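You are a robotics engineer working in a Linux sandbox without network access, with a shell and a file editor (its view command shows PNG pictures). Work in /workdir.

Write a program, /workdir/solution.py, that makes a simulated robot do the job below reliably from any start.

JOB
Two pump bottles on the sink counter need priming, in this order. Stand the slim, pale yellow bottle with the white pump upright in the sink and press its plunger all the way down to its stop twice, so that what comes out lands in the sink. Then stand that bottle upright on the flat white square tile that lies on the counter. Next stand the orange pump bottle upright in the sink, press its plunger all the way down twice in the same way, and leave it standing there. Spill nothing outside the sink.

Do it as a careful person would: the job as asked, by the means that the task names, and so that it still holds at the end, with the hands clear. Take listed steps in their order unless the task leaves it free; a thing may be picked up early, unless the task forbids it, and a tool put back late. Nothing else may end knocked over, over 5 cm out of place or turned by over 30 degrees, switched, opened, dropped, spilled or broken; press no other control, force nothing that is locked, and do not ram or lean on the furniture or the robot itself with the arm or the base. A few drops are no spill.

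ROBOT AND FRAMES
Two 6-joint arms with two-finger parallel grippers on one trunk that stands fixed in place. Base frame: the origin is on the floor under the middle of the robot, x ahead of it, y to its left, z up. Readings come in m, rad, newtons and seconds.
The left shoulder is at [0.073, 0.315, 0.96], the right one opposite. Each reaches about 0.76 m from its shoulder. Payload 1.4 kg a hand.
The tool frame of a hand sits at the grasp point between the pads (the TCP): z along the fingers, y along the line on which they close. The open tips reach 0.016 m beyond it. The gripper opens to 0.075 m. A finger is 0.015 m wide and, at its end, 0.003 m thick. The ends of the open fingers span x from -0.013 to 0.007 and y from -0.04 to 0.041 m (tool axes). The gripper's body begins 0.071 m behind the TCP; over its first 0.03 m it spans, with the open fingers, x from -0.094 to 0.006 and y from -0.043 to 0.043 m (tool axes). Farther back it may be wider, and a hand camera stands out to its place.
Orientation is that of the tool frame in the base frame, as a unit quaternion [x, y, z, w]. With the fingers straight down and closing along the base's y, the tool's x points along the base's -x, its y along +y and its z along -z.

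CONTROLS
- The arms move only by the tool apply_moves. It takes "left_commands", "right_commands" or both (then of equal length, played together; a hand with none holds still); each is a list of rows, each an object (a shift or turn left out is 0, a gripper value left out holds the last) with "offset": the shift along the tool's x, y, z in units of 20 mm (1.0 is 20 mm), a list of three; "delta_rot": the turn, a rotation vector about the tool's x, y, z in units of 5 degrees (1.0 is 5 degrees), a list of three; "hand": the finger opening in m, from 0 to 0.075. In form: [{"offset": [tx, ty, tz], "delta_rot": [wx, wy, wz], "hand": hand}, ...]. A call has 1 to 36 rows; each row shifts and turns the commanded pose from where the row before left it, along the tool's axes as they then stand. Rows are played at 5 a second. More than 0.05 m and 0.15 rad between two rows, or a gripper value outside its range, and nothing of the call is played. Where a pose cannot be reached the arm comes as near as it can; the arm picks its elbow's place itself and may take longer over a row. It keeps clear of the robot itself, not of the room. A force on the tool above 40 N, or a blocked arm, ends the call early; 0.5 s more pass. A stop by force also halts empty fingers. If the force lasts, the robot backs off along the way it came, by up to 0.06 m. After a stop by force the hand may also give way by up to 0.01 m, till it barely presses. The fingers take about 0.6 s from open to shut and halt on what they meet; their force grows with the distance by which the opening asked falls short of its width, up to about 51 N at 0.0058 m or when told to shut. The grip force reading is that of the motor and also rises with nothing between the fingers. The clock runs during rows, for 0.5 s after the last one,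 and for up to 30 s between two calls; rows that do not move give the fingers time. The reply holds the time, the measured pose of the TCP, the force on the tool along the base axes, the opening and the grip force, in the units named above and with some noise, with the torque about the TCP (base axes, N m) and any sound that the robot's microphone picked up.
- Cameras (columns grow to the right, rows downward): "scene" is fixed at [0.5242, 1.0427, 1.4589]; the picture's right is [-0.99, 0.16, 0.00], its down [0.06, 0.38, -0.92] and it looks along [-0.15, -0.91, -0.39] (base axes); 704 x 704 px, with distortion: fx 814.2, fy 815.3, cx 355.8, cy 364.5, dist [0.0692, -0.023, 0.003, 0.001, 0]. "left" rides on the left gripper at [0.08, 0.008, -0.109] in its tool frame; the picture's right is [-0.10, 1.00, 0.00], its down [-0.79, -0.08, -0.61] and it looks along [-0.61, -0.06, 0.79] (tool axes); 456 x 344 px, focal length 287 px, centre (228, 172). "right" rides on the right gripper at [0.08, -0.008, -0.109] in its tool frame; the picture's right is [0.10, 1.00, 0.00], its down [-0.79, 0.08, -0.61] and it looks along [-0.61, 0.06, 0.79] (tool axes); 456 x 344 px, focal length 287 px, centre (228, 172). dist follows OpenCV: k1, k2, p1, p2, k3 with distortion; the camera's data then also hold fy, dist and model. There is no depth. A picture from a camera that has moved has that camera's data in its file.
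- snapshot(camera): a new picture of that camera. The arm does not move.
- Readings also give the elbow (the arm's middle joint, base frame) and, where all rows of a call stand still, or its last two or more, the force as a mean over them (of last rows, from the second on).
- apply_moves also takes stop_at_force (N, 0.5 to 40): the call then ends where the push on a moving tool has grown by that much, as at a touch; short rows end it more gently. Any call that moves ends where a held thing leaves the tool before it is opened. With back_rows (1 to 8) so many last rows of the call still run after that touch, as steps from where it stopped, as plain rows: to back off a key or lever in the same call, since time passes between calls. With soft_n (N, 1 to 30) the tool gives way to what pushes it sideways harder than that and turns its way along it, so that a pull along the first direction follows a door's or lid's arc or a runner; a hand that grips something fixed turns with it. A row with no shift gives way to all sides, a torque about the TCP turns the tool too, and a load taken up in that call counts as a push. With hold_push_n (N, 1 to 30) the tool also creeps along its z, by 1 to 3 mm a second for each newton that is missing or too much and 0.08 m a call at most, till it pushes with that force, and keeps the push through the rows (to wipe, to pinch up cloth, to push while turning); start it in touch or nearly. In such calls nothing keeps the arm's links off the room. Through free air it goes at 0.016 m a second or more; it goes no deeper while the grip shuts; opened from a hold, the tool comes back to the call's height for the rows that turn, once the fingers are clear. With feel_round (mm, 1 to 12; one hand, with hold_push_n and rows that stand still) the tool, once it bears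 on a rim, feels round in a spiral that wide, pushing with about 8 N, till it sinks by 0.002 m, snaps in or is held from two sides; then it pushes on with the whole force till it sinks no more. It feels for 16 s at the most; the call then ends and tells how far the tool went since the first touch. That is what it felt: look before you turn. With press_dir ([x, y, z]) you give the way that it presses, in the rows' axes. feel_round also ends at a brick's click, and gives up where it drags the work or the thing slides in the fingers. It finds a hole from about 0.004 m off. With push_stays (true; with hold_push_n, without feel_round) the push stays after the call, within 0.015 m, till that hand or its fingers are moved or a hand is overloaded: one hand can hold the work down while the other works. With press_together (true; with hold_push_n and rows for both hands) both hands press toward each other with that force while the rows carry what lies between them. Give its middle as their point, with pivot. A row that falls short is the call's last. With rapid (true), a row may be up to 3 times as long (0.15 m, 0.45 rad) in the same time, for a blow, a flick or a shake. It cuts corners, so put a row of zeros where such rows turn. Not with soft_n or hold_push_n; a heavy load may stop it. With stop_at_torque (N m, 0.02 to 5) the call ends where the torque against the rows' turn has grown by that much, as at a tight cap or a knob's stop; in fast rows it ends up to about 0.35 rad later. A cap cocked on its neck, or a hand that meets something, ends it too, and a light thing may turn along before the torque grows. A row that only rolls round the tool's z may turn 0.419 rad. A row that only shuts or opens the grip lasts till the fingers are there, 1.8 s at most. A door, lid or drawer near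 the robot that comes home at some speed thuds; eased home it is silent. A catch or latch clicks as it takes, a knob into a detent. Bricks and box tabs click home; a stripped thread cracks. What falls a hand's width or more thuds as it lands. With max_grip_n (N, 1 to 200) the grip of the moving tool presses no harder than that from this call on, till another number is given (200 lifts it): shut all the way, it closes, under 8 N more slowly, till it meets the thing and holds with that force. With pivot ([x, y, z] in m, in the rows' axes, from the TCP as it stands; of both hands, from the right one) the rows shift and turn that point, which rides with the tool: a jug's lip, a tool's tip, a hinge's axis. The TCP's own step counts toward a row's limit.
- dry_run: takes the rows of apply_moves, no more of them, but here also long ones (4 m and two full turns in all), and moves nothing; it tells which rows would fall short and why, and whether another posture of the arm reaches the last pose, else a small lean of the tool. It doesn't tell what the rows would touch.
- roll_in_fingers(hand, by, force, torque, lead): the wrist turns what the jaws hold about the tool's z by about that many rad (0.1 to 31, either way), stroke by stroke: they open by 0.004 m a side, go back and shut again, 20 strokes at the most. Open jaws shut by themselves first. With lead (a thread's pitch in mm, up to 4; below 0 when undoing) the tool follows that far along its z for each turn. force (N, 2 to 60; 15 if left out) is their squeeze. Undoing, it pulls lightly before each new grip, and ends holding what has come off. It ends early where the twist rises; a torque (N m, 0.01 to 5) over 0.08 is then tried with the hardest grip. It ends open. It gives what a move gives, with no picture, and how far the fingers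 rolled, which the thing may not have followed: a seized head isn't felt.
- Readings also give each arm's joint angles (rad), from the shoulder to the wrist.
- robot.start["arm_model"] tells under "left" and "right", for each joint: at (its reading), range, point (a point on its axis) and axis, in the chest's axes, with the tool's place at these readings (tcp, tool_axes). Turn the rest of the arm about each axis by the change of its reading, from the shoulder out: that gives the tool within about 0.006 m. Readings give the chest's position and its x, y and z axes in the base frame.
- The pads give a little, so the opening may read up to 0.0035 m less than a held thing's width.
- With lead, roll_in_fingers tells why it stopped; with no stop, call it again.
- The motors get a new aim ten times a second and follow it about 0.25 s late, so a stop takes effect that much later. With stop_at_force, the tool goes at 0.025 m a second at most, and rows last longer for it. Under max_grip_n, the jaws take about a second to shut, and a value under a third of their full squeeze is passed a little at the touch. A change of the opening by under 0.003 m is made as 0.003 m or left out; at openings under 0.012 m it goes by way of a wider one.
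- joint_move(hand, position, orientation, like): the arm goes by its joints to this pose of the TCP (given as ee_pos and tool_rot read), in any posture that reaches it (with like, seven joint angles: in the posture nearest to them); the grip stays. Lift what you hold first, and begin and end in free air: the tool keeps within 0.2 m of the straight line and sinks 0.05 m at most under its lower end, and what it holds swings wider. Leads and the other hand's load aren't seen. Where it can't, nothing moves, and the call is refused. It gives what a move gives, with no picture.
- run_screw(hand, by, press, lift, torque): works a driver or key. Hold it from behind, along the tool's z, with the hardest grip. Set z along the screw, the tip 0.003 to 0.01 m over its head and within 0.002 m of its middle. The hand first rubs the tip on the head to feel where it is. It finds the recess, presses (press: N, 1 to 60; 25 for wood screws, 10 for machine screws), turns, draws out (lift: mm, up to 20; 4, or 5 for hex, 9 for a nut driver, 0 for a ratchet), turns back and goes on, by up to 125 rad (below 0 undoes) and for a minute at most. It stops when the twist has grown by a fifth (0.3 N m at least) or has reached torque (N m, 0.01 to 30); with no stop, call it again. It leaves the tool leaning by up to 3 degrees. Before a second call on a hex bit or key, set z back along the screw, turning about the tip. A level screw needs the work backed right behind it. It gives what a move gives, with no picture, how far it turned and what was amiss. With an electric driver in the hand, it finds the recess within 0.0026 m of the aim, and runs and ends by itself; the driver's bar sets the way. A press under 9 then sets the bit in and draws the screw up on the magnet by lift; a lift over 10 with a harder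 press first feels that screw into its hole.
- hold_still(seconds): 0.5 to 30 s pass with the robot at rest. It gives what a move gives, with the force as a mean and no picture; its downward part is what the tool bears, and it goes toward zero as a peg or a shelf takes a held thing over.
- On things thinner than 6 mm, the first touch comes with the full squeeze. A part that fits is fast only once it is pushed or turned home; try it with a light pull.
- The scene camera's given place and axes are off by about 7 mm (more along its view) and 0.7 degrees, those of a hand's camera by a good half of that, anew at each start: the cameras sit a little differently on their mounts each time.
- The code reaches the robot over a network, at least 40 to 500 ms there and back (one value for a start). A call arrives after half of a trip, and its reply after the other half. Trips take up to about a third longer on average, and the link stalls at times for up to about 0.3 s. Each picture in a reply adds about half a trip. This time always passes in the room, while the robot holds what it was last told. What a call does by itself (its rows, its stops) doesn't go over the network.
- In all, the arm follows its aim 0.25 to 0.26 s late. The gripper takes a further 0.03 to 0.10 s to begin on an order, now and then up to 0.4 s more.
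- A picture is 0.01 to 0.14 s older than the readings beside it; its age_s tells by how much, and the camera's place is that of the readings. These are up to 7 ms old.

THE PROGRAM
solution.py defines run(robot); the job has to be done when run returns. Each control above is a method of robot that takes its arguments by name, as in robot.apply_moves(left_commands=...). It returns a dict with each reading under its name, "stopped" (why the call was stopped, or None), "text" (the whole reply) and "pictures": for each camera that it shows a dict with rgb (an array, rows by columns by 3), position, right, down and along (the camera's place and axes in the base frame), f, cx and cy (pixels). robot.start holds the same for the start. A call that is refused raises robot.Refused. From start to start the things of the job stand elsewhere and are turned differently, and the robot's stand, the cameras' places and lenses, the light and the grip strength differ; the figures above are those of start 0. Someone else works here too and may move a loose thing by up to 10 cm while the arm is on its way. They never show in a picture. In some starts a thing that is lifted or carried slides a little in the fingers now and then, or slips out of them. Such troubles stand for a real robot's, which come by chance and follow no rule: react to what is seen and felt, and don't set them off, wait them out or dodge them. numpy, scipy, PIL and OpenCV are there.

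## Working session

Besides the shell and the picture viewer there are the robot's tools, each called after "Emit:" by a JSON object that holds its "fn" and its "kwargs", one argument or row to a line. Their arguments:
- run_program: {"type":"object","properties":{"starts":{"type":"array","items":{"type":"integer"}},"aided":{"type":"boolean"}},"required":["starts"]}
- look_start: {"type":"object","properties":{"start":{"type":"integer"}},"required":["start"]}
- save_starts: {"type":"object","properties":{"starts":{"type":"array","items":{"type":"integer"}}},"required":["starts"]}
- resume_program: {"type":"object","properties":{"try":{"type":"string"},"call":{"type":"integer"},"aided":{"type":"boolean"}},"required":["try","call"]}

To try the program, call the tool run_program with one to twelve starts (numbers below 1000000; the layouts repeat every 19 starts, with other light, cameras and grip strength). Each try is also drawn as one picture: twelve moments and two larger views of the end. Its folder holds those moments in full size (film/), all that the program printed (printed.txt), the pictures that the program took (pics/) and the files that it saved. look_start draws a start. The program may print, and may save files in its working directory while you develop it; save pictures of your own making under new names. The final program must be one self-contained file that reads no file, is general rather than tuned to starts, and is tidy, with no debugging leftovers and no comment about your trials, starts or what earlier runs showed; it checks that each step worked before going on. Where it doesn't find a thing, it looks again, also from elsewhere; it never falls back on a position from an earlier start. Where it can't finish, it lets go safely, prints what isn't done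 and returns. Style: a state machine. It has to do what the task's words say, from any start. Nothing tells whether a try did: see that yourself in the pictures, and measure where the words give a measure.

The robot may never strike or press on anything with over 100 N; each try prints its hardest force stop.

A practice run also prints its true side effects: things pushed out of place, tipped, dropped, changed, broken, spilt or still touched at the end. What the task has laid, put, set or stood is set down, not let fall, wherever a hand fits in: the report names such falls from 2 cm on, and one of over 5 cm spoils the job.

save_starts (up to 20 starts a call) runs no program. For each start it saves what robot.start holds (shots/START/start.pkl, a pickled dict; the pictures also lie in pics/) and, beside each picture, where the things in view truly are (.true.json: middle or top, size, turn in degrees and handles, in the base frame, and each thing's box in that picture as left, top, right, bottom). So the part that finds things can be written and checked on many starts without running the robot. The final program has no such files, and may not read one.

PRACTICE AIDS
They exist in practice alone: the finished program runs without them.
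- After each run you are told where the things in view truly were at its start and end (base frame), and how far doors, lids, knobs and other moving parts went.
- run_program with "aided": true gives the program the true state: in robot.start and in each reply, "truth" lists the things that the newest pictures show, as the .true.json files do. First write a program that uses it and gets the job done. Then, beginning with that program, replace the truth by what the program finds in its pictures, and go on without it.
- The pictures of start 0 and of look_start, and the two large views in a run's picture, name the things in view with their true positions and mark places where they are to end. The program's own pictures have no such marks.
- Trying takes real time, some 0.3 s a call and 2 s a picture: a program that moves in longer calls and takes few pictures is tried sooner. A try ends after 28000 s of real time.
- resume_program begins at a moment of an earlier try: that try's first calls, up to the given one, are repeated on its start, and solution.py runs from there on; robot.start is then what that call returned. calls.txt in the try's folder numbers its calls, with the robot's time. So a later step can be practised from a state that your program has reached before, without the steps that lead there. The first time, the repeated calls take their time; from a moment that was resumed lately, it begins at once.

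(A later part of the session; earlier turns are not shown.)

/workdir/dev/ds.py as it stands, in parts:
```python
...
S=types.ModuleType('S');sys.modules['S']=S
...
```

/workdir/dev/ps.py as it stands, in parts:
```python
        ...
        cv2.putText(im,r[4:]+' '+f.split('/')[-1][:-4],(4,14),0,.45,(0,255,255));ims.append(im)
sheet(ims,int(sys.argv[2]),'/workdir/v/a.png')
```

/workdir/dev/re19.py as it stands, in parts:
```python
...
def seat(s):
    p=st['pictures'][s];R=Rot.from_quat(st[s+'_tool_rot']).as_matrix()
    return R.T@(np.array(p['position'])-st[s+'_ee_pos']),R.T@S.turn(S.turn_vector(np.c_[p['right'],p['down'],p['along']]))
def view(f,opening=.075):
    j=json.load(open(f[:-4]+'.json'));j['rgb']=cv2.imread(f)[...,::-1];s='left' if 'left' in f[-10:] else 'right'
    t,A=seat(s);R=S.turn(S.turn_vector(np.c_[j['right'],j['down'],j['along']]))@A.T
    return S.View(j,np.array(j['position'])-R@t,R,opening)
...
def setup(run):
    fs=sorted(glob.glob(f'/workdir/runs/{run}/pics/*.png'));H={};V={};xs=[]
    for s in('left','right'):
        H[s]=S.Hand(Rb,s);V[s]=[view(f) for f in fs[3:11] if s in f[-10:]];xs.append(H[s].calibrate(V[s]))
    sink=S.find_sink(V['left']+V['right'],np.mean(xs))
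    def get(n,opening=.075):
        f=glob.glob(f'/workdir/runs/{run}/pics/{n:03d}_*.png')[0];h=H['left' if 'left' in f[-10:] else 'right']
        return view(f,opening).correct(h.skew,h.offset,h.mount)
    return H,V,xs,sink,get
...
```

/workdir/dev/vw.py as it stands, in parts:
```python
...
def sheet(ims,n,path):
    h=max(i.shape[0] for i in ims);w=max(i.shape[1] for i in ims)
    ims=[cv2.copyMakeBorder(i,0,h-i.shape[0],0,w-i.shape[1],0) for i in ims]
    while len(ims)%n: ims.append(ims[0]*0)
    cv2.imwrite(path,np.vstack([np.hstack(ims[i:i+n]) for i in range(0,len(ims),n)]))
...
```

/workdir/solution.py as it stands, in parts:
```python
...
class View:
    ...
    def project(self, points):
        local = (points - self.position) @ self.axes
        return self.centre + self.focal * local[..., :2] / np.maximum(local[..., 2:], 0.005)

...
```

Emit:
{"fn": "run_program", "kwargs": {
  "starts": [7010,7011,7012,7013,7014,7015,7016,7017,7018],
  "aided": false
}}

```text
start 7010: the program ran to its end; ended at 337 s after 213 calls; force stops 0; side effects: none; picture: runs/021_start7010/film.png
truly, at the start (base frame, m): cleanser bottle middle [0.596, 0.349, 0.966], turned 163.0 degrees; care sink top [0.695, -0.01, 0.724], turned -90.0 degrees; cleanser bottle pump middle [0.596, 0.351, 1.079], slid to -0.0 (shut 0.0, open 0.013); white swatch tile middle [0.49, -0.462, 0.884], turned -9.0 degrees; shower oil bottle middle [0.483, -0.143, 0.969], turned 163.0 degrees; shower oil bottle pump middle [0.484, -0.141, 1.084], slid to -0.0 (shut 0.0, open 0.013); measuring beaker middle [0.62, -0.34, 0.935], turned -90.0 degrees; nail brush middle [0.52, 0.4, 0.893], turned -75.0 degrees; bath thermometer key middle [0.588, 0.48, 1.027],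 slid to -0.0 (shut 0.0, open 0.003); bath thermometer middle [0.6, 0.48, 0.98], turned -90.0 degrees; wax pot middle [0.57, 0.72, 0.925], turned -90.0 degrees; soap drawer middle [0.608, 0.485, 0.747], slid to 0.0 (shut 0.0, open 0.366); dental drawer middle [0.608, -0.51, 0.747], slid to 0.0 (shut 0.0, open 0.366); toothbrush middle [0.53, -0.63, 0.889], turned 0.0 degrees; white electric toothbrush middle [0.7, -0.54, 0.994], turned -90.0 degrees
truly, at the end (base frame, m): cleanser bottle middle [0.492, -0.463, 0.974], turned 77.0 degrees; care sink top [0.695, -0.01, 0.724], turned -90.0 degrees; cleanser bottle pump middle [0.494, -0.464, 1.087], slid to -0.0 (shut 0.0, open 0.013); white swatch tile middle [0.49, -0.462, 0.884], turned -9.0 degrees; shower oil bottle middle [0.593, -0.139, 0.813], turned 157.0 degrees; shower oil bottle pump middle [0.594, -0.137, 0.928], slid to -0.0 (shut 0.0, open 0.013); nail brush middle [0.52, 0.4, 0.893], turned -75.0 degrees; bath thermometer key middle [0.588, 0.48, 1.027], slid to -0.0 (shut 0.0, open 0.003); bath thermometer middle [0.6, 0.48, 0.98], turned -90.0 degrees; measuring beaker middle [0.62, -0.34, 0.935], turned -90.0 degrees; thermometer stand middle [0.6, 0.48, 0.925], turned -90.0 degrees
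truly, parts that move: cleanser bottle pump slides from 0 (shut) to 13 (open) mm: -0 at the start, -0 to 13 on the way, -0 at the end; shower oil bottle pump slides from 0 (shut) to 13 (open) mm: -0 at the start, -0 to 13 on the way, -0 at the end; bath thermometer key slides from 0 (shut) to 3 (open) mm: -0 at the start, -0 to -0 on the way, -0 at the end; soap drawer slides from 0 (shut) to 366 (open) mm: 0 at the start, 0 to 0 on the way, 0 at the end; dental drawer slides from 0 (shut) to 366 (open) mm: 0 at the start, 0 to 0 on the way, 0 at the end; sensor soap dispenser switch turns from 0 (shut) to 56 (open) degrees: -0 at the start, -0 to -0 on the way, -0 at the end; wax warmer heat dial turns from 0 (shut) to 180 (open) degrees: 0 at the start, 0 to 0 on the way, 0 at the end; wax warmer lid turns from 0 (shut) to 100 (open) degrees: -0 at the start, -0 to -0 on the way, -0 at the end

start 7011: the program ran to its end; ended at 393 s after 232 calls; force stops 0; side effects: none; picture: runs/021_start7011/film.png
truly, at the start (base frame, m): cleanser bottle middle [0.459, 0.51, 0.966], turned -68.0 degrees; cleanser bottle pump middle [0.457, 0.509, 1.079], slid to -0.0 (shut 0.0, open 0.013); white swatch tile middle [0.492, -0.261, 0.884], turned -127.0 degrees; shower oil bottle middle [0.49, -0.043, 0.969], turned 42.0 degrees; shower oil bottle pump middle [0.491, -0.044, 1.084], slid to -0.0 (shut 0.0, open 0.013); toothbrush middle [0.53, -0.48, 0.889], turned 0.0 degrees; dental drawer middle [0.608, -0.36, 0.747], slid to 0.0 (shut 0.0, open 0.366); measuring beaker middle [0.66, -0.126, 0.935], turned -90.0 degrees; white electric toothbrush middle [0.7, -0.39, 0.994], turned -90.0 degrees; rolled face cloth middle [0.558, -0.63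, 0.899]; soap drawer middle [0.608, 0.635, 0.747], slid to 0.0 (shut 0.0, open 0.366); bath thermometer key middle [0.628, 0.694, 1.027], slid to -0.0 (shut 0.0, open 0.003); bath thermometer middle [0.64, 0.694, 0.98], turned -90.0 degrees; toothbrush charger middle [0.82, -0.39, 0.902], turned -90.0 degrees; aroma diffuser key middle [0.735, -0.574, 0.905], slid to -0.0 (shut 0.0, open 0.003)
truly, at the end (base frame, m): cleanser bottle middle [0.499, -0.254, 0.974], turned -155.0 degrees; cleanser bottle pump middle [0.499, -0.252, 1.087], slid to -0.0 (shut 0.0, open 0.013); white swatch tile middle [0.492, -0.261, 0.884], turned -128.0 degrees; shower oil bottle middle [0.6, -0.014, 0.813], turned 41.0 degrees; shower oil bottle pump middle [0.602, -0.015, 0.928], slid to -0.0 (shut 0.0, open 0.013)
truly, parts that move: cleanser bottle pump slides from 0 (shut) to 13 (open) mm: -0 at the start, -0 to 13 on the way, -0 at the end; shower oil bottle pump slides from 0 (shut) to 13 (open) mm: -0 at the start, -0 to 13 on the way, -0 at the end; dental drawer slides from 0 (shut) to 366 (open) mm: 0 at the start, 0 to 0 on the way, 0 at the end; soap drawer slides from 0 (shut) to 366 (open) mm: 0 at the start, 0 to 0 on the way, 0 at the end; bath thermometer key slides from 0 (shut) to 3 (open) mm: -0 at the start, -0 to -0 on the way, -0 at the end; aroma diffuser key slides from 0 (shut) to 3 (open) mm: -0 at the start, -0 to -0 on the way, -0 at the end; sensor soap dispenser switch turns from 0 (shut) to 56 (open) degrees: -0 at the start, -0 to -0 on the way, -0 at the end; wax warmer heat dial turns from 0 (shut) to 180 (open) degrees: 0 at the start, 0 to 0 on the way, 0 at the end

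start 7012: the program ran to its end; ended at 312 s after 202 calls; force stops 0; side effects: none; picture: runs/021_start7012/film.png
truly, at the start (base frame, m): cleanser bottle middle [0.491, 0.2, 0.966], turned -15.0 degrees; cleanser bottle pump middle [0.491, 0.198, 1.079], slid to -0.0 (shut 0.0, open 0.013); white swatch tile middle [0.456, -0.373, 0.884], turned 102.0 degrees; shower oil bottle middle [0.42, -0.17, 0.969], turned -89.0 degrees; shower oil bottle pump middle [0.418, -0.17, 1.084], slid to -0.0 (shut 0.0, open 0.013); nail brush middle [0.494, 0.35, 0.893], turned -75.0 degrees; thermometer stand middle [0.574, 0.43, 0.925], turned -90.0 degrees; measuring beaker middle [0.594, -0.39, 0.935], turned -90.0 degrees; soap drawer middle [0.558, 0.435, 0.747], slid to 0.0 (shut 0.0, open 0.366); bath thermometer middle [0.574, 0.43, 0.98], turned -90.0 degrees; dental drawer middle [0.558, -0.56, 0.747], slid to 0.0 (shut 0.0, open 0.366); wax pot middle [0.52, 0.67, 0.925], turned -90.0 degrees; white electric toothbrush key middle [0.636, -0.59, 0.98], slid to -0.0 (shut 0.0, open 0.002)
truly, at the end (base frame, m): cleanser bottle middle [0.449, -0.37, 0.974], turned -77.0 degrees; cleanser bottle pump middle [0.447, -0.37, 1.087], slid to -0.0 (shut 0.0, open 0.013); white swatch tile middle [0.456, -0.373, 0.884], turned 102.0 degrees; shower oil bottle middle [0.538, -0.189, 0.813], turned -96.0 degrees; shower oil bottle pump middle [0.536, -0.189, 0.928], slid to -0.0 (shut 0.0, open 0.013); nail brush middle [0.494, 0.35, 0.893], turned -75.0 degrees; bath thermometer middle [0.574, 0.43, 0.98], turned -90.0 degrees; thermometer stand middle [0.574, 0.43, 0.925], turned -90.0 degrees; measuring beaker middle [0.594, -0.39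, 0.935], turned -90.0 degrees
truly, parts that move: cleanser bottle pump slides from 0 (shut) to 13 (open) mm: -0 at the start, -0 to 13 on the way, -0 at the end; shower oil bottle pump slides from 0 (shut) to 13 (open) mm: -0 at the start, -0 to 13 on the way, -0 at the end; soap drawer slides from 0 (shut) to 366 (open) mm: 0 at the start, 0 to 0 on the way, 0 at the end; dental drawer slides from 0 (shut) to 366 (open) mm: 0 at the start, 0 to 0 on the way, 0 at the end; white electric toothbrush key slides from 0 (shut) to 2 (open) mm: -0 at the start, -0 to -0 on the way, -0 at the end; bath thermometer key slides from 0 (shut) to 3 (open) mm: -0 at the start, -0 to -0 on the way, -0 at the end; sensor soap dispenser switch turns from 0 (shut) to 56 (open) degrees: -0 at the start, -0 to -0 on the way, -0 at the end; swan neck tap heat knob turns from 0 (shut) to 90 (open) degrees: 0 at the start, 0 to 0 on the way, 0 at the end

start 7013: the program ran to its end; ended at 370 s after 227 calls; force stops 0; side effects: none; picture: runs/021_start7013/film.png
truly, at the start (base frame, m): cleanser bottle middle [0.539, 0.266, 0.966], turned -23.0 degrees; cleanser bottle pump middle [0.538, 0.264, 1.079], slid to -0.0 (shut 0.0, open 0.013); white swatch tile middle [0.555, -0.472, 0.884], turned -2.0 degrees; shower oil bottle middle [0.529, -0.271, 0.969], turned 146.0 degrees; shower oil bottle pump middle [0.53, -0.269, 1.084], slid to -0.0 (shut 0.0, open 0.013); nail brush middle [0.61, 0.36, 0.893], turned -75.0 degrees; soap drawer middle [0.658, 0.385, 0.747], slid to 0.0 (shut 0.0, open 0.366); thermometer stand middle [0.69, 0.44, 0.925], turned -90.0 degrees; measuring beaker middle [0.71, -0.38, 0.935], turned -90.0 degrees; bath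 thermometer middle [0.69, 0.44, 0.98], turned -90.0 degrees; wax pot middle [0.62, 0.62, 0.925], turned -90.0 degrees
truly, at the end (base frame, m): cleanser bottle middle [0.556, -0.477, 0.974], turned -105.0 degrees; cleanser bottle pump middle [0.554, -0.476, 1.087], slid to -0.0 (shut 0.0, open 0.013); white swatch tile middle [0.555, -0.472, 0.884], turned -2.0 degrees; shower oil bottle middle [0.633, -0.243, 0.813], turned 141.0 degrees; shower oil bottle pump middle [0.635, -0.242, 0.928], slid to -0.0 (shut 0.0, open 0.013); nail brush middle [0.61, 0.36, 0.893], turned -75.0 degrees
truly, parts that move: cleanser bottle pump slides from 0 (shut) to 13 (open) mm: -0 at the start, -0 to 13 on the way, -0 at the end; shower oil bottle pump slides from 0 (shut) to 13 (open) mm: -0 at the start, -0 to 13 on the way, -0 at the end; soap drawer slides from 0 (shut) to 366 (open) mm: 0 at the start, 0 to 0 on the way, 0 at the end; bath thermometer key slides from 0 (shut) to 3 (open) mm: -0 at the start, -0 to -0 on the way, -0 at the end; sensor soap dispenser switch turns from 0 (shut) to 56 (open) degrees: -0 at the start, -0 to -0 on the way, -0 at the end; wax warmer heat dial turns from 0 (shut) to 180 (open) degrees: 0 at the start, 0 to 0 on the way, 0 at the end; wax warmer lid turns from 0 (shut) to 100 (open) degrees: -0 at the start, -0 to -0 on the way, -0 at the end; swan neck tap heat knob turns from 0 (shut) to 90 (open) degrees: 0 at the start, 0 to 0 on the way, 0 at the end

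start 7014: the program ran to its end; ended at 326 s after 201 calls; force stops 0; side effects: none; picture: runs/021_start7014/film.png
truly, at the start (base frame, m): cleanser bottle middle [0.422, 0.201, 0.966], turned -40.0 degrees; cleanser bottle pump middle [0.421, 0.2, 1.079], slid to -0.0 (shut 0.0, open 0.013); white swatch tile middle [0.497, -0.415, 0.884], turned -115.0 degrees; shower oil bottle middle [0.477, -0.285, 0.969], turned -17.0 degrees; shower oil bottle pump middle [0.476, -0.287, 1.084], slid to -0.0 (shut 0.0, open 0.013); nail brush middle [0.51, 0.462, 0.893], turned -75.0 degrees; measuring beaker middle [0.61, -0.278, 0.935], turned -90.0 degrees; soap drawer middle [0.558, 0.485, 0.747], slid to 0.0 (shut 0.0, open 0.366); thermometer stand middle [0.59, 0.542, 0.925], turned -90.0 degrees; bath thermometer middle [0.59, 0.542, 0.98], turned -90.0 degrees; dental drawer middle [0.558, -0.51, 0.747], slid to 0.0 (shut 0.0, open 0.366); toothbrush middle [0.48, -0.63, 0.889], turned 0.0 degrees
truly, at the end (base frame, m): cleanser bottle middle [0.49, -0.421, 0.974], turned -107.0 degrees; cleanser bottle pump middle [0.489, -0.42, 1.087], slid to -0.0 (shut 0.0, open 0.013); white swatch tile middle [0.497, -0.415, 0.884], turned -115.0 degrees; shower oil bottle middle [0.543, -0.15, 0.813], turned -4.0 degrees; shower oil bottle pump middle [0.543, -0.152, 0.928], slid to -0.0 (shut 0.0, open 0.013); nail brush middle [0.51, 0.462, 0.893], turned -75.0 degrees; measuring beaker middle [0.61, -0.278, 0.935], turned -90.0 degrees; bath thermometer key middle [0.578, 0.542, 1.027], slid to -0.0 (shut 0.0, open 0.003); bath thermometer middle [0.59, 0.542, 0.98], turned -90.0 degrees
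truly, parts that move: cleanser bottle pump slides from 0 (shut) to 13 (open) mm: -0 at the start, -0 to 13 on the way, -0 at the end; shower oil bottle pump slides from 0 (shut) to 13 (open) mm: -0 at the start, -0 to 13 on the way, -0 at the end; soap drawer slides from 0 (shut) to 366 (open) mm: 0 at the start, 0 to 0 on the way, 0 at the end; dental drawer slides from 0 (shut) to 366 (open) mm: 0 at the start, 0 to 0 on the way, 0 at the end; bath thermometer key slides from 0 (shut) to 3 (open) mm: -0 at the start, -0 to -0 on the way, -0 at the end; white electric toothbrush key slides from 0 (shut) to 2 (open) mm: -0 at the start, -0 to -0 on the way, -0 at the end; sensor soap dispenser switch turns from 0 (shut) to 56 (open) degrees: -0 at the start, -0 to -0 on the way, -0 at the end; swan neck tap heat knob turns from 0 (shut) to 90 (open) degrees: 0 at the start, 0 to 0 on the way, 0 at the end

start 7015: the program ran to its end; ended at 278 s after 211 calls; force stops 0; side effects: none; picture: runs/021_start7015/film.png
truly, at the start (base frame, m): cleanser bottle middle [0.428, 0.225, 0.966], turned -141.0 degrees; cleanser bottle pump middle [0.427, 0.226, 1.079], slid to -0.0 (shut 0.0, open 0.013); white swatch tile middle [0.45, -0.443, 0.884], turned 162.0 degrees; shower oil bottle middle [0.427, -0.269, 0.969], turned -139.0 degrees; shower oil bottle pump middle [0.426, -0.267, 1.084], slid to -0.0 (shut 0.0, open 0.013); nail brush middle [0.51, 0.434, 0.893], turned -75.0 degrees; toothbrush middle [0.48, -0.63, 0.889], turned 0.0 degrees; dental drawer middle [0.558, -0.51, 0.747], slid to 0.0 (shut 0.0, open 0.366); measuring beaker middle [0.61, -0.306, 0.935], turned -90.0 degrees; soap drawer middle [0.558, 0.485, 0.747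], slid to 0.0 (shut 0.0, open 0.366); bath thermometer key middle [0.578, 0.514, 1.027], slid to -0.0 (shut 0.0, open 0.003); bath thermometer middle [0.59, 0.514, 0.98], turned -90.0 degrees; white electric toothbrush middle [0.65, -0.54, 0.994], turned -90.0 degrees
truly, at the end (base frame, m): cleanser bottle middle [0.449, -0.436, 0.974], turned 147.0 degrees; cleanser bottle pump middle [0.45, -0.435, 1.087], slid to -0.0 (shut 0.0, open 0.013); white swatch tile middle [0.45, -0.443, 0.884], turned 163.0 degrees; shower oil bottle middle [0.547, -0.143, 0.813], turned -116.0 degrees; shower oil bottle pump middle [0.545, -0.142, 0.928], slid to -0.0 (shut 0.0, open 0.013); nail brush middle [0.51, 0.434, 0.893], turned -75.0 degrees; bath thermometer key middle [0.578, 0.514, 1.027], slid to -0.0 (shut 0.0, open 0.003); measuring beaker middle [0.61, -0.306, 0.935], turned -90.0 degrees; bath thermometer middle [0.59, 0.514, 0.98], turned -90.0 degrees; thermometer stand middle [0.59, 0.514, 0.925], turned -90.0 degrees
truly, parts that move: cleanser bottle pump slides from 0 (shut) to 13 (open) mm: -0 at the start, -0 to 13 on the way, -0 at the end; shower oil bottle pump slides from 0 (shut) to 13 (open) mm: -0 at the start, -0 to 13 on the way, -0 at the end; dental drawer slides from 0 (shut) to 366 (open) mm: 0 at the start, 0 to 0 on the way, 0 at the end; soap drawer slides from 0 (shut) to 366 (open) mm: 0 at the start, 0 to 0 on the way, 0 at the end; bath thermometer key slides from 0 (shut) to 3 (open) mm: -0 at the start, -0 to -0 on the way, -0 at the end; sensor soap dispenser switch turns from 0 (shut) to 56 (open) degrees: -0 at the start, -0 to -0 on the way, -0 at the end; swan neck tap heat knob turns from 0 (shut) to 90 (open) degrees: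 0 at the start, 0 to 0 on the way, 0 at the end; swan neck tap lever turns from 0 (shut) to 60 (open) degrees: 0 at the start, 0 to 0 on the way, 0 at the end

start 7016: the program ran to its end; ended at 328 s after 205 calls; force stops 0; side effects: none; picture: runs/021_start7016/film.png
truly, at the start (base frame, m): cleanser bottle middle [0.636, 0.273, 0.966], turned -72.0 degrees; care sink top [0.695, -0.01, 0.724], turned -90.0 degrees; cleanser bottle pump middle [0.634, 0.272, 1.079], slid to -0.0 (shut 0.0, open 0.013); white swatch tile middle [0.583, -0.47, 0.884], turned 26.0 degrees; shower oil bottle middle [0.484, -0.157, 0.969], turned 60.0 degrees; shower oil bottle pump middle [0.486, -0.158, 1.084], slid to -0.0 (shut 0.0, open 0.013); nail brush middle [0.536, 0.4, 0.893], turned -75.0 degrees; measuring beaker middle [0.636, -0.34, 0.935], turned -90.0 degrees; thermometer stand middle [0.616, 0.48, 0.925], turned -90.0 degrees; bath thermometer key middle [0.604, 0.48, 1.027], slid to -0.0 (shut 0.0, open 0.003); bath thermometer middle [0.616, 0.48, 0.98], turned -90.0 degrees; soap drawer middle [0.608, 0.485, 0.747], slid to 0.0 (shut 0.0, open 0.366); dental drawer middle [0.608, -0.51, 0.747], slid to 0.0 (shut 0.0, open 0.366); toothbrush middle [0.53, -0.63, 0.889], turned 0.0 degrees; white electric toothbrush middle [0.7, -0.54, 0.994], turned -90.0 degrees; sensor soap dispenser middle [0.786, 0.36, 0.977], turned -90.0 degrees
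truly, at the end (base frame, m): cleanser bottle middle [0.588, -0.47, 0.974], turned -136.0 degrees; care sink top [0.695, -0.01, 0.724], turned -90.0 degrees; cleanser bottle pump middle [0.586, -0.469, 1.087], slid to -0.0 (shut 0.0, open 0.013); white swatch tile middle [0.583, -0.47, 0.884], turned 26.0 degrees; shower oil bottle middle [0.592, -0.142, 0.813], turned 61.0 degrees; shower oil bottle pump middle [0.594, -0.143, 0.928], slid to -0.0 (shut 0.0, open 0.013); nail brush middle [0.536, 0.4, 0.893], turned -75.0 degrees; bath thermometer key middle [0.604, 0.48, 1.027], slid to -0.0 (shut 0.0, open 0.003); bath thermometer middle [0.616, 0.48, 0.98], turned -90.0 degrees; measuring beaker middle [0.636, -0.34, 0.935], turned -90.0 degrees; thermometer stand middle [0.616, 0.48, 0.925], turned -90.0 degrees
truly, parts that move: cleanser bottle pump slides from 0 (shut) to 13 (open) mm: -0 at the start, -0 to 13 on the way, -0 at the end; shower oil bottle pump slides from 0 (shut) to 13 (open) mm: -0 at the start, -0 to 13 on the way, -0 at the end; bath thermometer key slides from 0 (shut) to 3 (open) mm: -0 at the start, -0 to -0 on the way, -0 at the end; soap drawer slides from 0 (shut) to 366 (open) mm: 0 at the start, 0 to 0 on the way, 0 at the end; dental drawer slides from 0 (shut) to 366 (open) mm: 0 at the start, 0 to 0 on the way, 0 at the end; swan neck tap heat knob turns from 0 (shut) to 90 (open) degrees: 0 at the start, 0 to 0 on the way, 0 at the end; swan neck tap lever turns from 0 (shut) to 60 (open) degrees: 0 at the start, 0 to 0 on the way, 0 at the end; sensor soap dispenser switch turns from 0 (shut) to 56 (open) degrees: -0 at the start, -0 to -0 on the way, -0 at the end

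start 7017: the program ran to its end; ended at 306 s after 203 calls; force stops 0; side effects: none; picture: runs/021_start7017/film.png
truly, at the start (base frame, m): cleanser bottle middle [0.506, 0.357, 0.966], turned 18.0 degrees; cleanser bottle pump middle [0.507, 0.355, 1.079], slid to -0.0 (shut 0.0, open 0.013); white swatch tile middle [0.456, -0.313, 0.884], turned -163.0 degrees; shower oil bottle middle [0.452, -0.132, 0.969], turned 128.0 degrees; shower oil bottle pump middle [0.454, -0.131, 1.084], slid to -0.0 (shut 0.0, open 0.013); soap drawer middle [0.558, 0.485, 0.747], slid to 0.0 (shut 0.0, open 0.366); wax pot middle [0.52, 0.72, 0.925], turned -90.0 degrees; bath thermometer middle [0.59, 0.528, 0.98], turned -90.0 degrees; measuring beaker middle [0.61, -0.292, 0.935], turned -90.0 degrees; dental drawer middle [0.558, -0.51, 0.747], slid to 0.0 (shut 0.0, open 0.366); toothbrush middle [0.48, -0.63, 0.889], turned 0.0 degrees; white electric toothbrush middle [0.65, -0.54, 0.994], turned -90.0 degrees
truly, at the end (base frame, m): cleanser bottle middle [0.454, -0.314, 0.974], turned -54.0 degrees; cleanser bottle pump middle [0.452, -0.315, 1.087], slid to -0.0 (shut 0.0, open 0.013); white swatch tile middle [0.456, -0.313, 0.884], turned -163.0 degrees; shower oil bottle middle [0.544, -0.147, 0.813], turned 123.0 degrees; shower oil bottle pump middle [0.546, -0.146, 0.928], slid to -0.0 (shut 0.0, open 0.013); nail brush middle [0.51, 0.448, 0.893], turned -75.0 degrees; measuring beaker middle [0.61, -0.292, 0.935], turned -90.0 degrees; bath thermometer middle [0.59, 0.528, 0.98], turned -90.0 degrees; thermometer stand middle [0.59, 0.528, 0.925], turned -90.0 degrees
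truly, parts that move: cleanser bottle pump slides from 0 (shut) to 13 (open) mm: -0 at the start, -0 to 13 on the way, -0 at the end; shower oil bottle pump slides from 0 (shut) to 13 (open) mm: -0 at the start, -0 to 13 on the way, -0 at the end; soap drawer slides from 0 (shut) to 366 (open) mm: 0 at the start, 0 to 0 on the way, 0 at the end; dental drawer slides from 0 (shut) to 366 (open) mm: 0 at the start, 0 to 0 on the way, 0 at the end; bath thermometer key slides from 0 (shut) to 3 (open) mm: -0 at the start, -0 to -0 on the way, -0 at the end; sensor soap dispenser switch turns from 0 (shut) to 56 (open) degrees: -0 at the start, -0 to -0 on the way, -0 at the end; wax warmer heat dial turns from 0 (shut) to 180 (open) degrees: 0 at the start, 0 to 0 on the way, 0 at the end; wax warmer lid turns from 0 (shut) to 100 (open) degrees: -0 at the start, -0 to -0 on the way, -0 at the end

start 7018: the program ran to its end; ended at 281 s after 217 calls; force stops 0; side effects: none; picture: runs/021_start7018/film.png
truly, at the start (base frame, m): cleanser bottle middle [0.55, 0.295, 0.966], turned 4.0 degrees; cleanser bottle pump middle [0.55, 0.293, 1.079], slid to -0.0 (shut 0.0, open 0.013); white swatch tile middle [0.489, -0.459, 0.884], turned -8.0 degrees; shower oil bottle middle [0.443, -0.277, 0.969], turned 67.0 degrees; shower oil bottle pump middle [0.445, -0.278, 1.084], slid to -0.0 (shut 0.0, open 0.013); nail brush middle [0.51, 0.41, 0.893], turned -75.0 degrees; soap drawer middle [0.558, 0.435, 0.747], slid to 0.0 (shut 0.0, open 0.366); measuring beaker middle [0.61, -0.33, 0.935], turned -90.0 degrees; thermometer stand middle [0.59, 0.49, 0.925], turned -90.0 degrees; dental drawer middle [0.558, -0.56, 0.747], slid to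 0.0 (shut 0.0, open 0.366); toothbrush middle [0.48, -0.68, 0.889], turned 0.0 degrees; bath thermometer key middle [0.578, 0.49, 1.027], slid to -0.0 (shut 0.0, open 0.003); bath thermometer middle [0.59, 0.49, 0.98], turned -90.0 degrees; white electric toothbrush middle [0.65, -0.59, 0.994], turned -90.0 degrees; wax pot middle [0.52, 0.67, 0.925], turned -90.0 degrees
truly, at the end (base frame, m): cleanser bottle middle [0.494, -0.463, 0.974], turned -78.0 degrees; cleanser bottle pump middle [0.492, -0.463, 1.087], slid to -0.0 (shut 0.0, open 0.013); white swatch tile middle [0.489, -0.459, 0.884], turned -8.0 degrees; shower oil bottle middle [0.545, -0.188, 0.813], turned 76.0 degrees; shower oil bottle pump middle [0.547, -0.189, 0.928], slid to -0.0 (shut 0.0, open 0.013); nail brush middle [0.51, 0.41, 0.893], turned -75.0 degrees; bath thermometer key middle [0.578, 0.49, 1.027], slid to -0.0 (shut 0.0, open 0.003); bath thermometer middle [0.59, 0.49, 0.98], turned -90.0 degrees; measuring beaker middle [0.61, -0.33, 0.935], turned -90.0 degrees; thermometer stand middle [0.59, 0.49, 0.925], turned -90.0 degrees
truly, parts that move: cleanser bottle pump slides from 0 (shut) to 13 (open) mm: -0 at the start, -0 to 13 on the way, -0 at the end; shower oil bottle pump slides from 0 (shut) to 13 (open) mm: -0 at the start, -0 to 13 on the way, -0 at the end; soap drawer slides from 0 (shut) to 366 (open) mm: 0 at the start, 0 to 0 on the way, 0 at the end; dental drawer slides from 0 (shut) to 366 (open) mm: 0 at the start, 0 to 0 on the way, 0 at the end; bath thermometer key slides from 0 (shut) to 3 (open) mm: -0 at the start, -0 to -0 on the way, -0 at the end; sensor soap dispenser switch turns from 0 (shut) to 56 (open) degrees: -0 at the start, -0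 to -0 on the way, -0 at the end; wax warmer lid turns from 0 (shut) to 100 (open) degrees: -0 at the start, -0 to -0 on the way, -0 at the end; swan neck tap heat knob turns from 0 (shut) to 90 (open) degrees: 0 at the start, 0 to 0 on the way, 0 at the end
```

```bash
cd /workdir/dev && cat > strokes.py <<'E'
from re19 import *
ims=[];counts=[]
for run in sorted(glob.glob('/workdir/runs/02[01]_*')):
    fs=sorted(glob.glob(run+'/pics/*.png'))[11:];n=[int(f.split('/')[-1][:3]) for f in fs]
    z=[json.load(open(f[:-4]+'.json'))['position'][2] for f in fs];k=0
    for i,f in enumerate(fs[:-1]):
        if z[i]>1.0 or n[i+1]-n[i]<9: continue
        v=view(f,0.0);u,w=v.project(v.tcp+v.tool@S.FINGERTIP).round().astype(int)
        im=cv2.imread(f)
        if np.percentile(im[w+22:w+40,u-16:u+16].mean(2),15)>60: continue   # fingers not shut
        c=cv2.resize(im[w-72:w+16,u-36:u+36][::-1,::-1],None,fx=1.45,fy=1.45,interpolation=cv2.INTER_CUBIC)
        k+=1;cv2.putText(c,f'{run[-4:]}.{k}',(2,122),0,.4,(255,0,0));ims.append(c)
    counts.append(k)
print(counts);sheet(ims,12,'/workdir/v/a.png')
E
python strokes.py; cd ..; cmp solution.py runs/021_start7018/solution.py && echo same; grep -nE "#DEV|truth|open\(|pickle|LAST|trial" solution.py; awk 'length>120' solution.py | wc -l; cat runs/02[01]_*/printed.txt
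```

```text
[4, 4, 4, 4, 4, 4, 4, 4, 4, 4, 4, 4, 4, 4, 4, 4, 4, 5, 4]
same
0
PICK: the pale yellow bottle slid in the fingers
```

View /workdir/v/a.png

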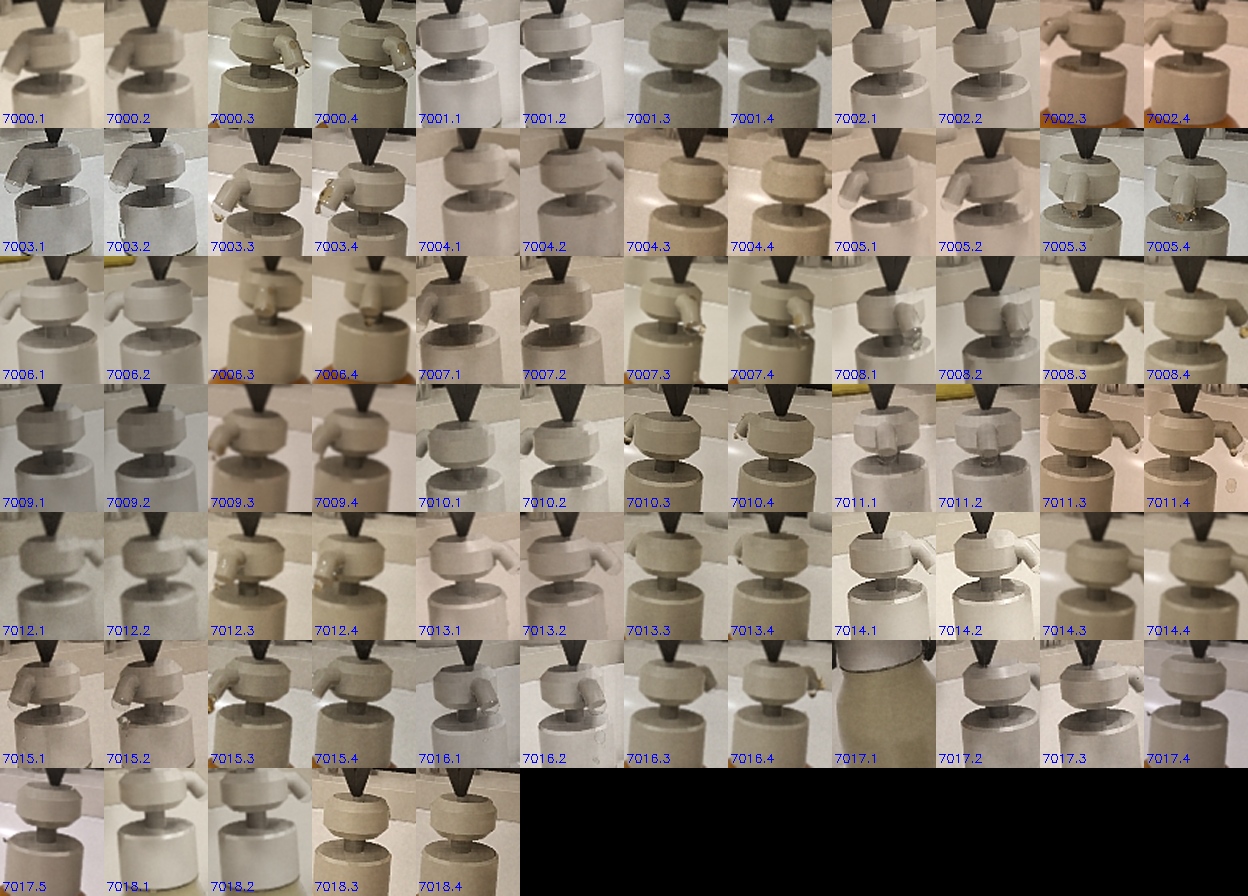

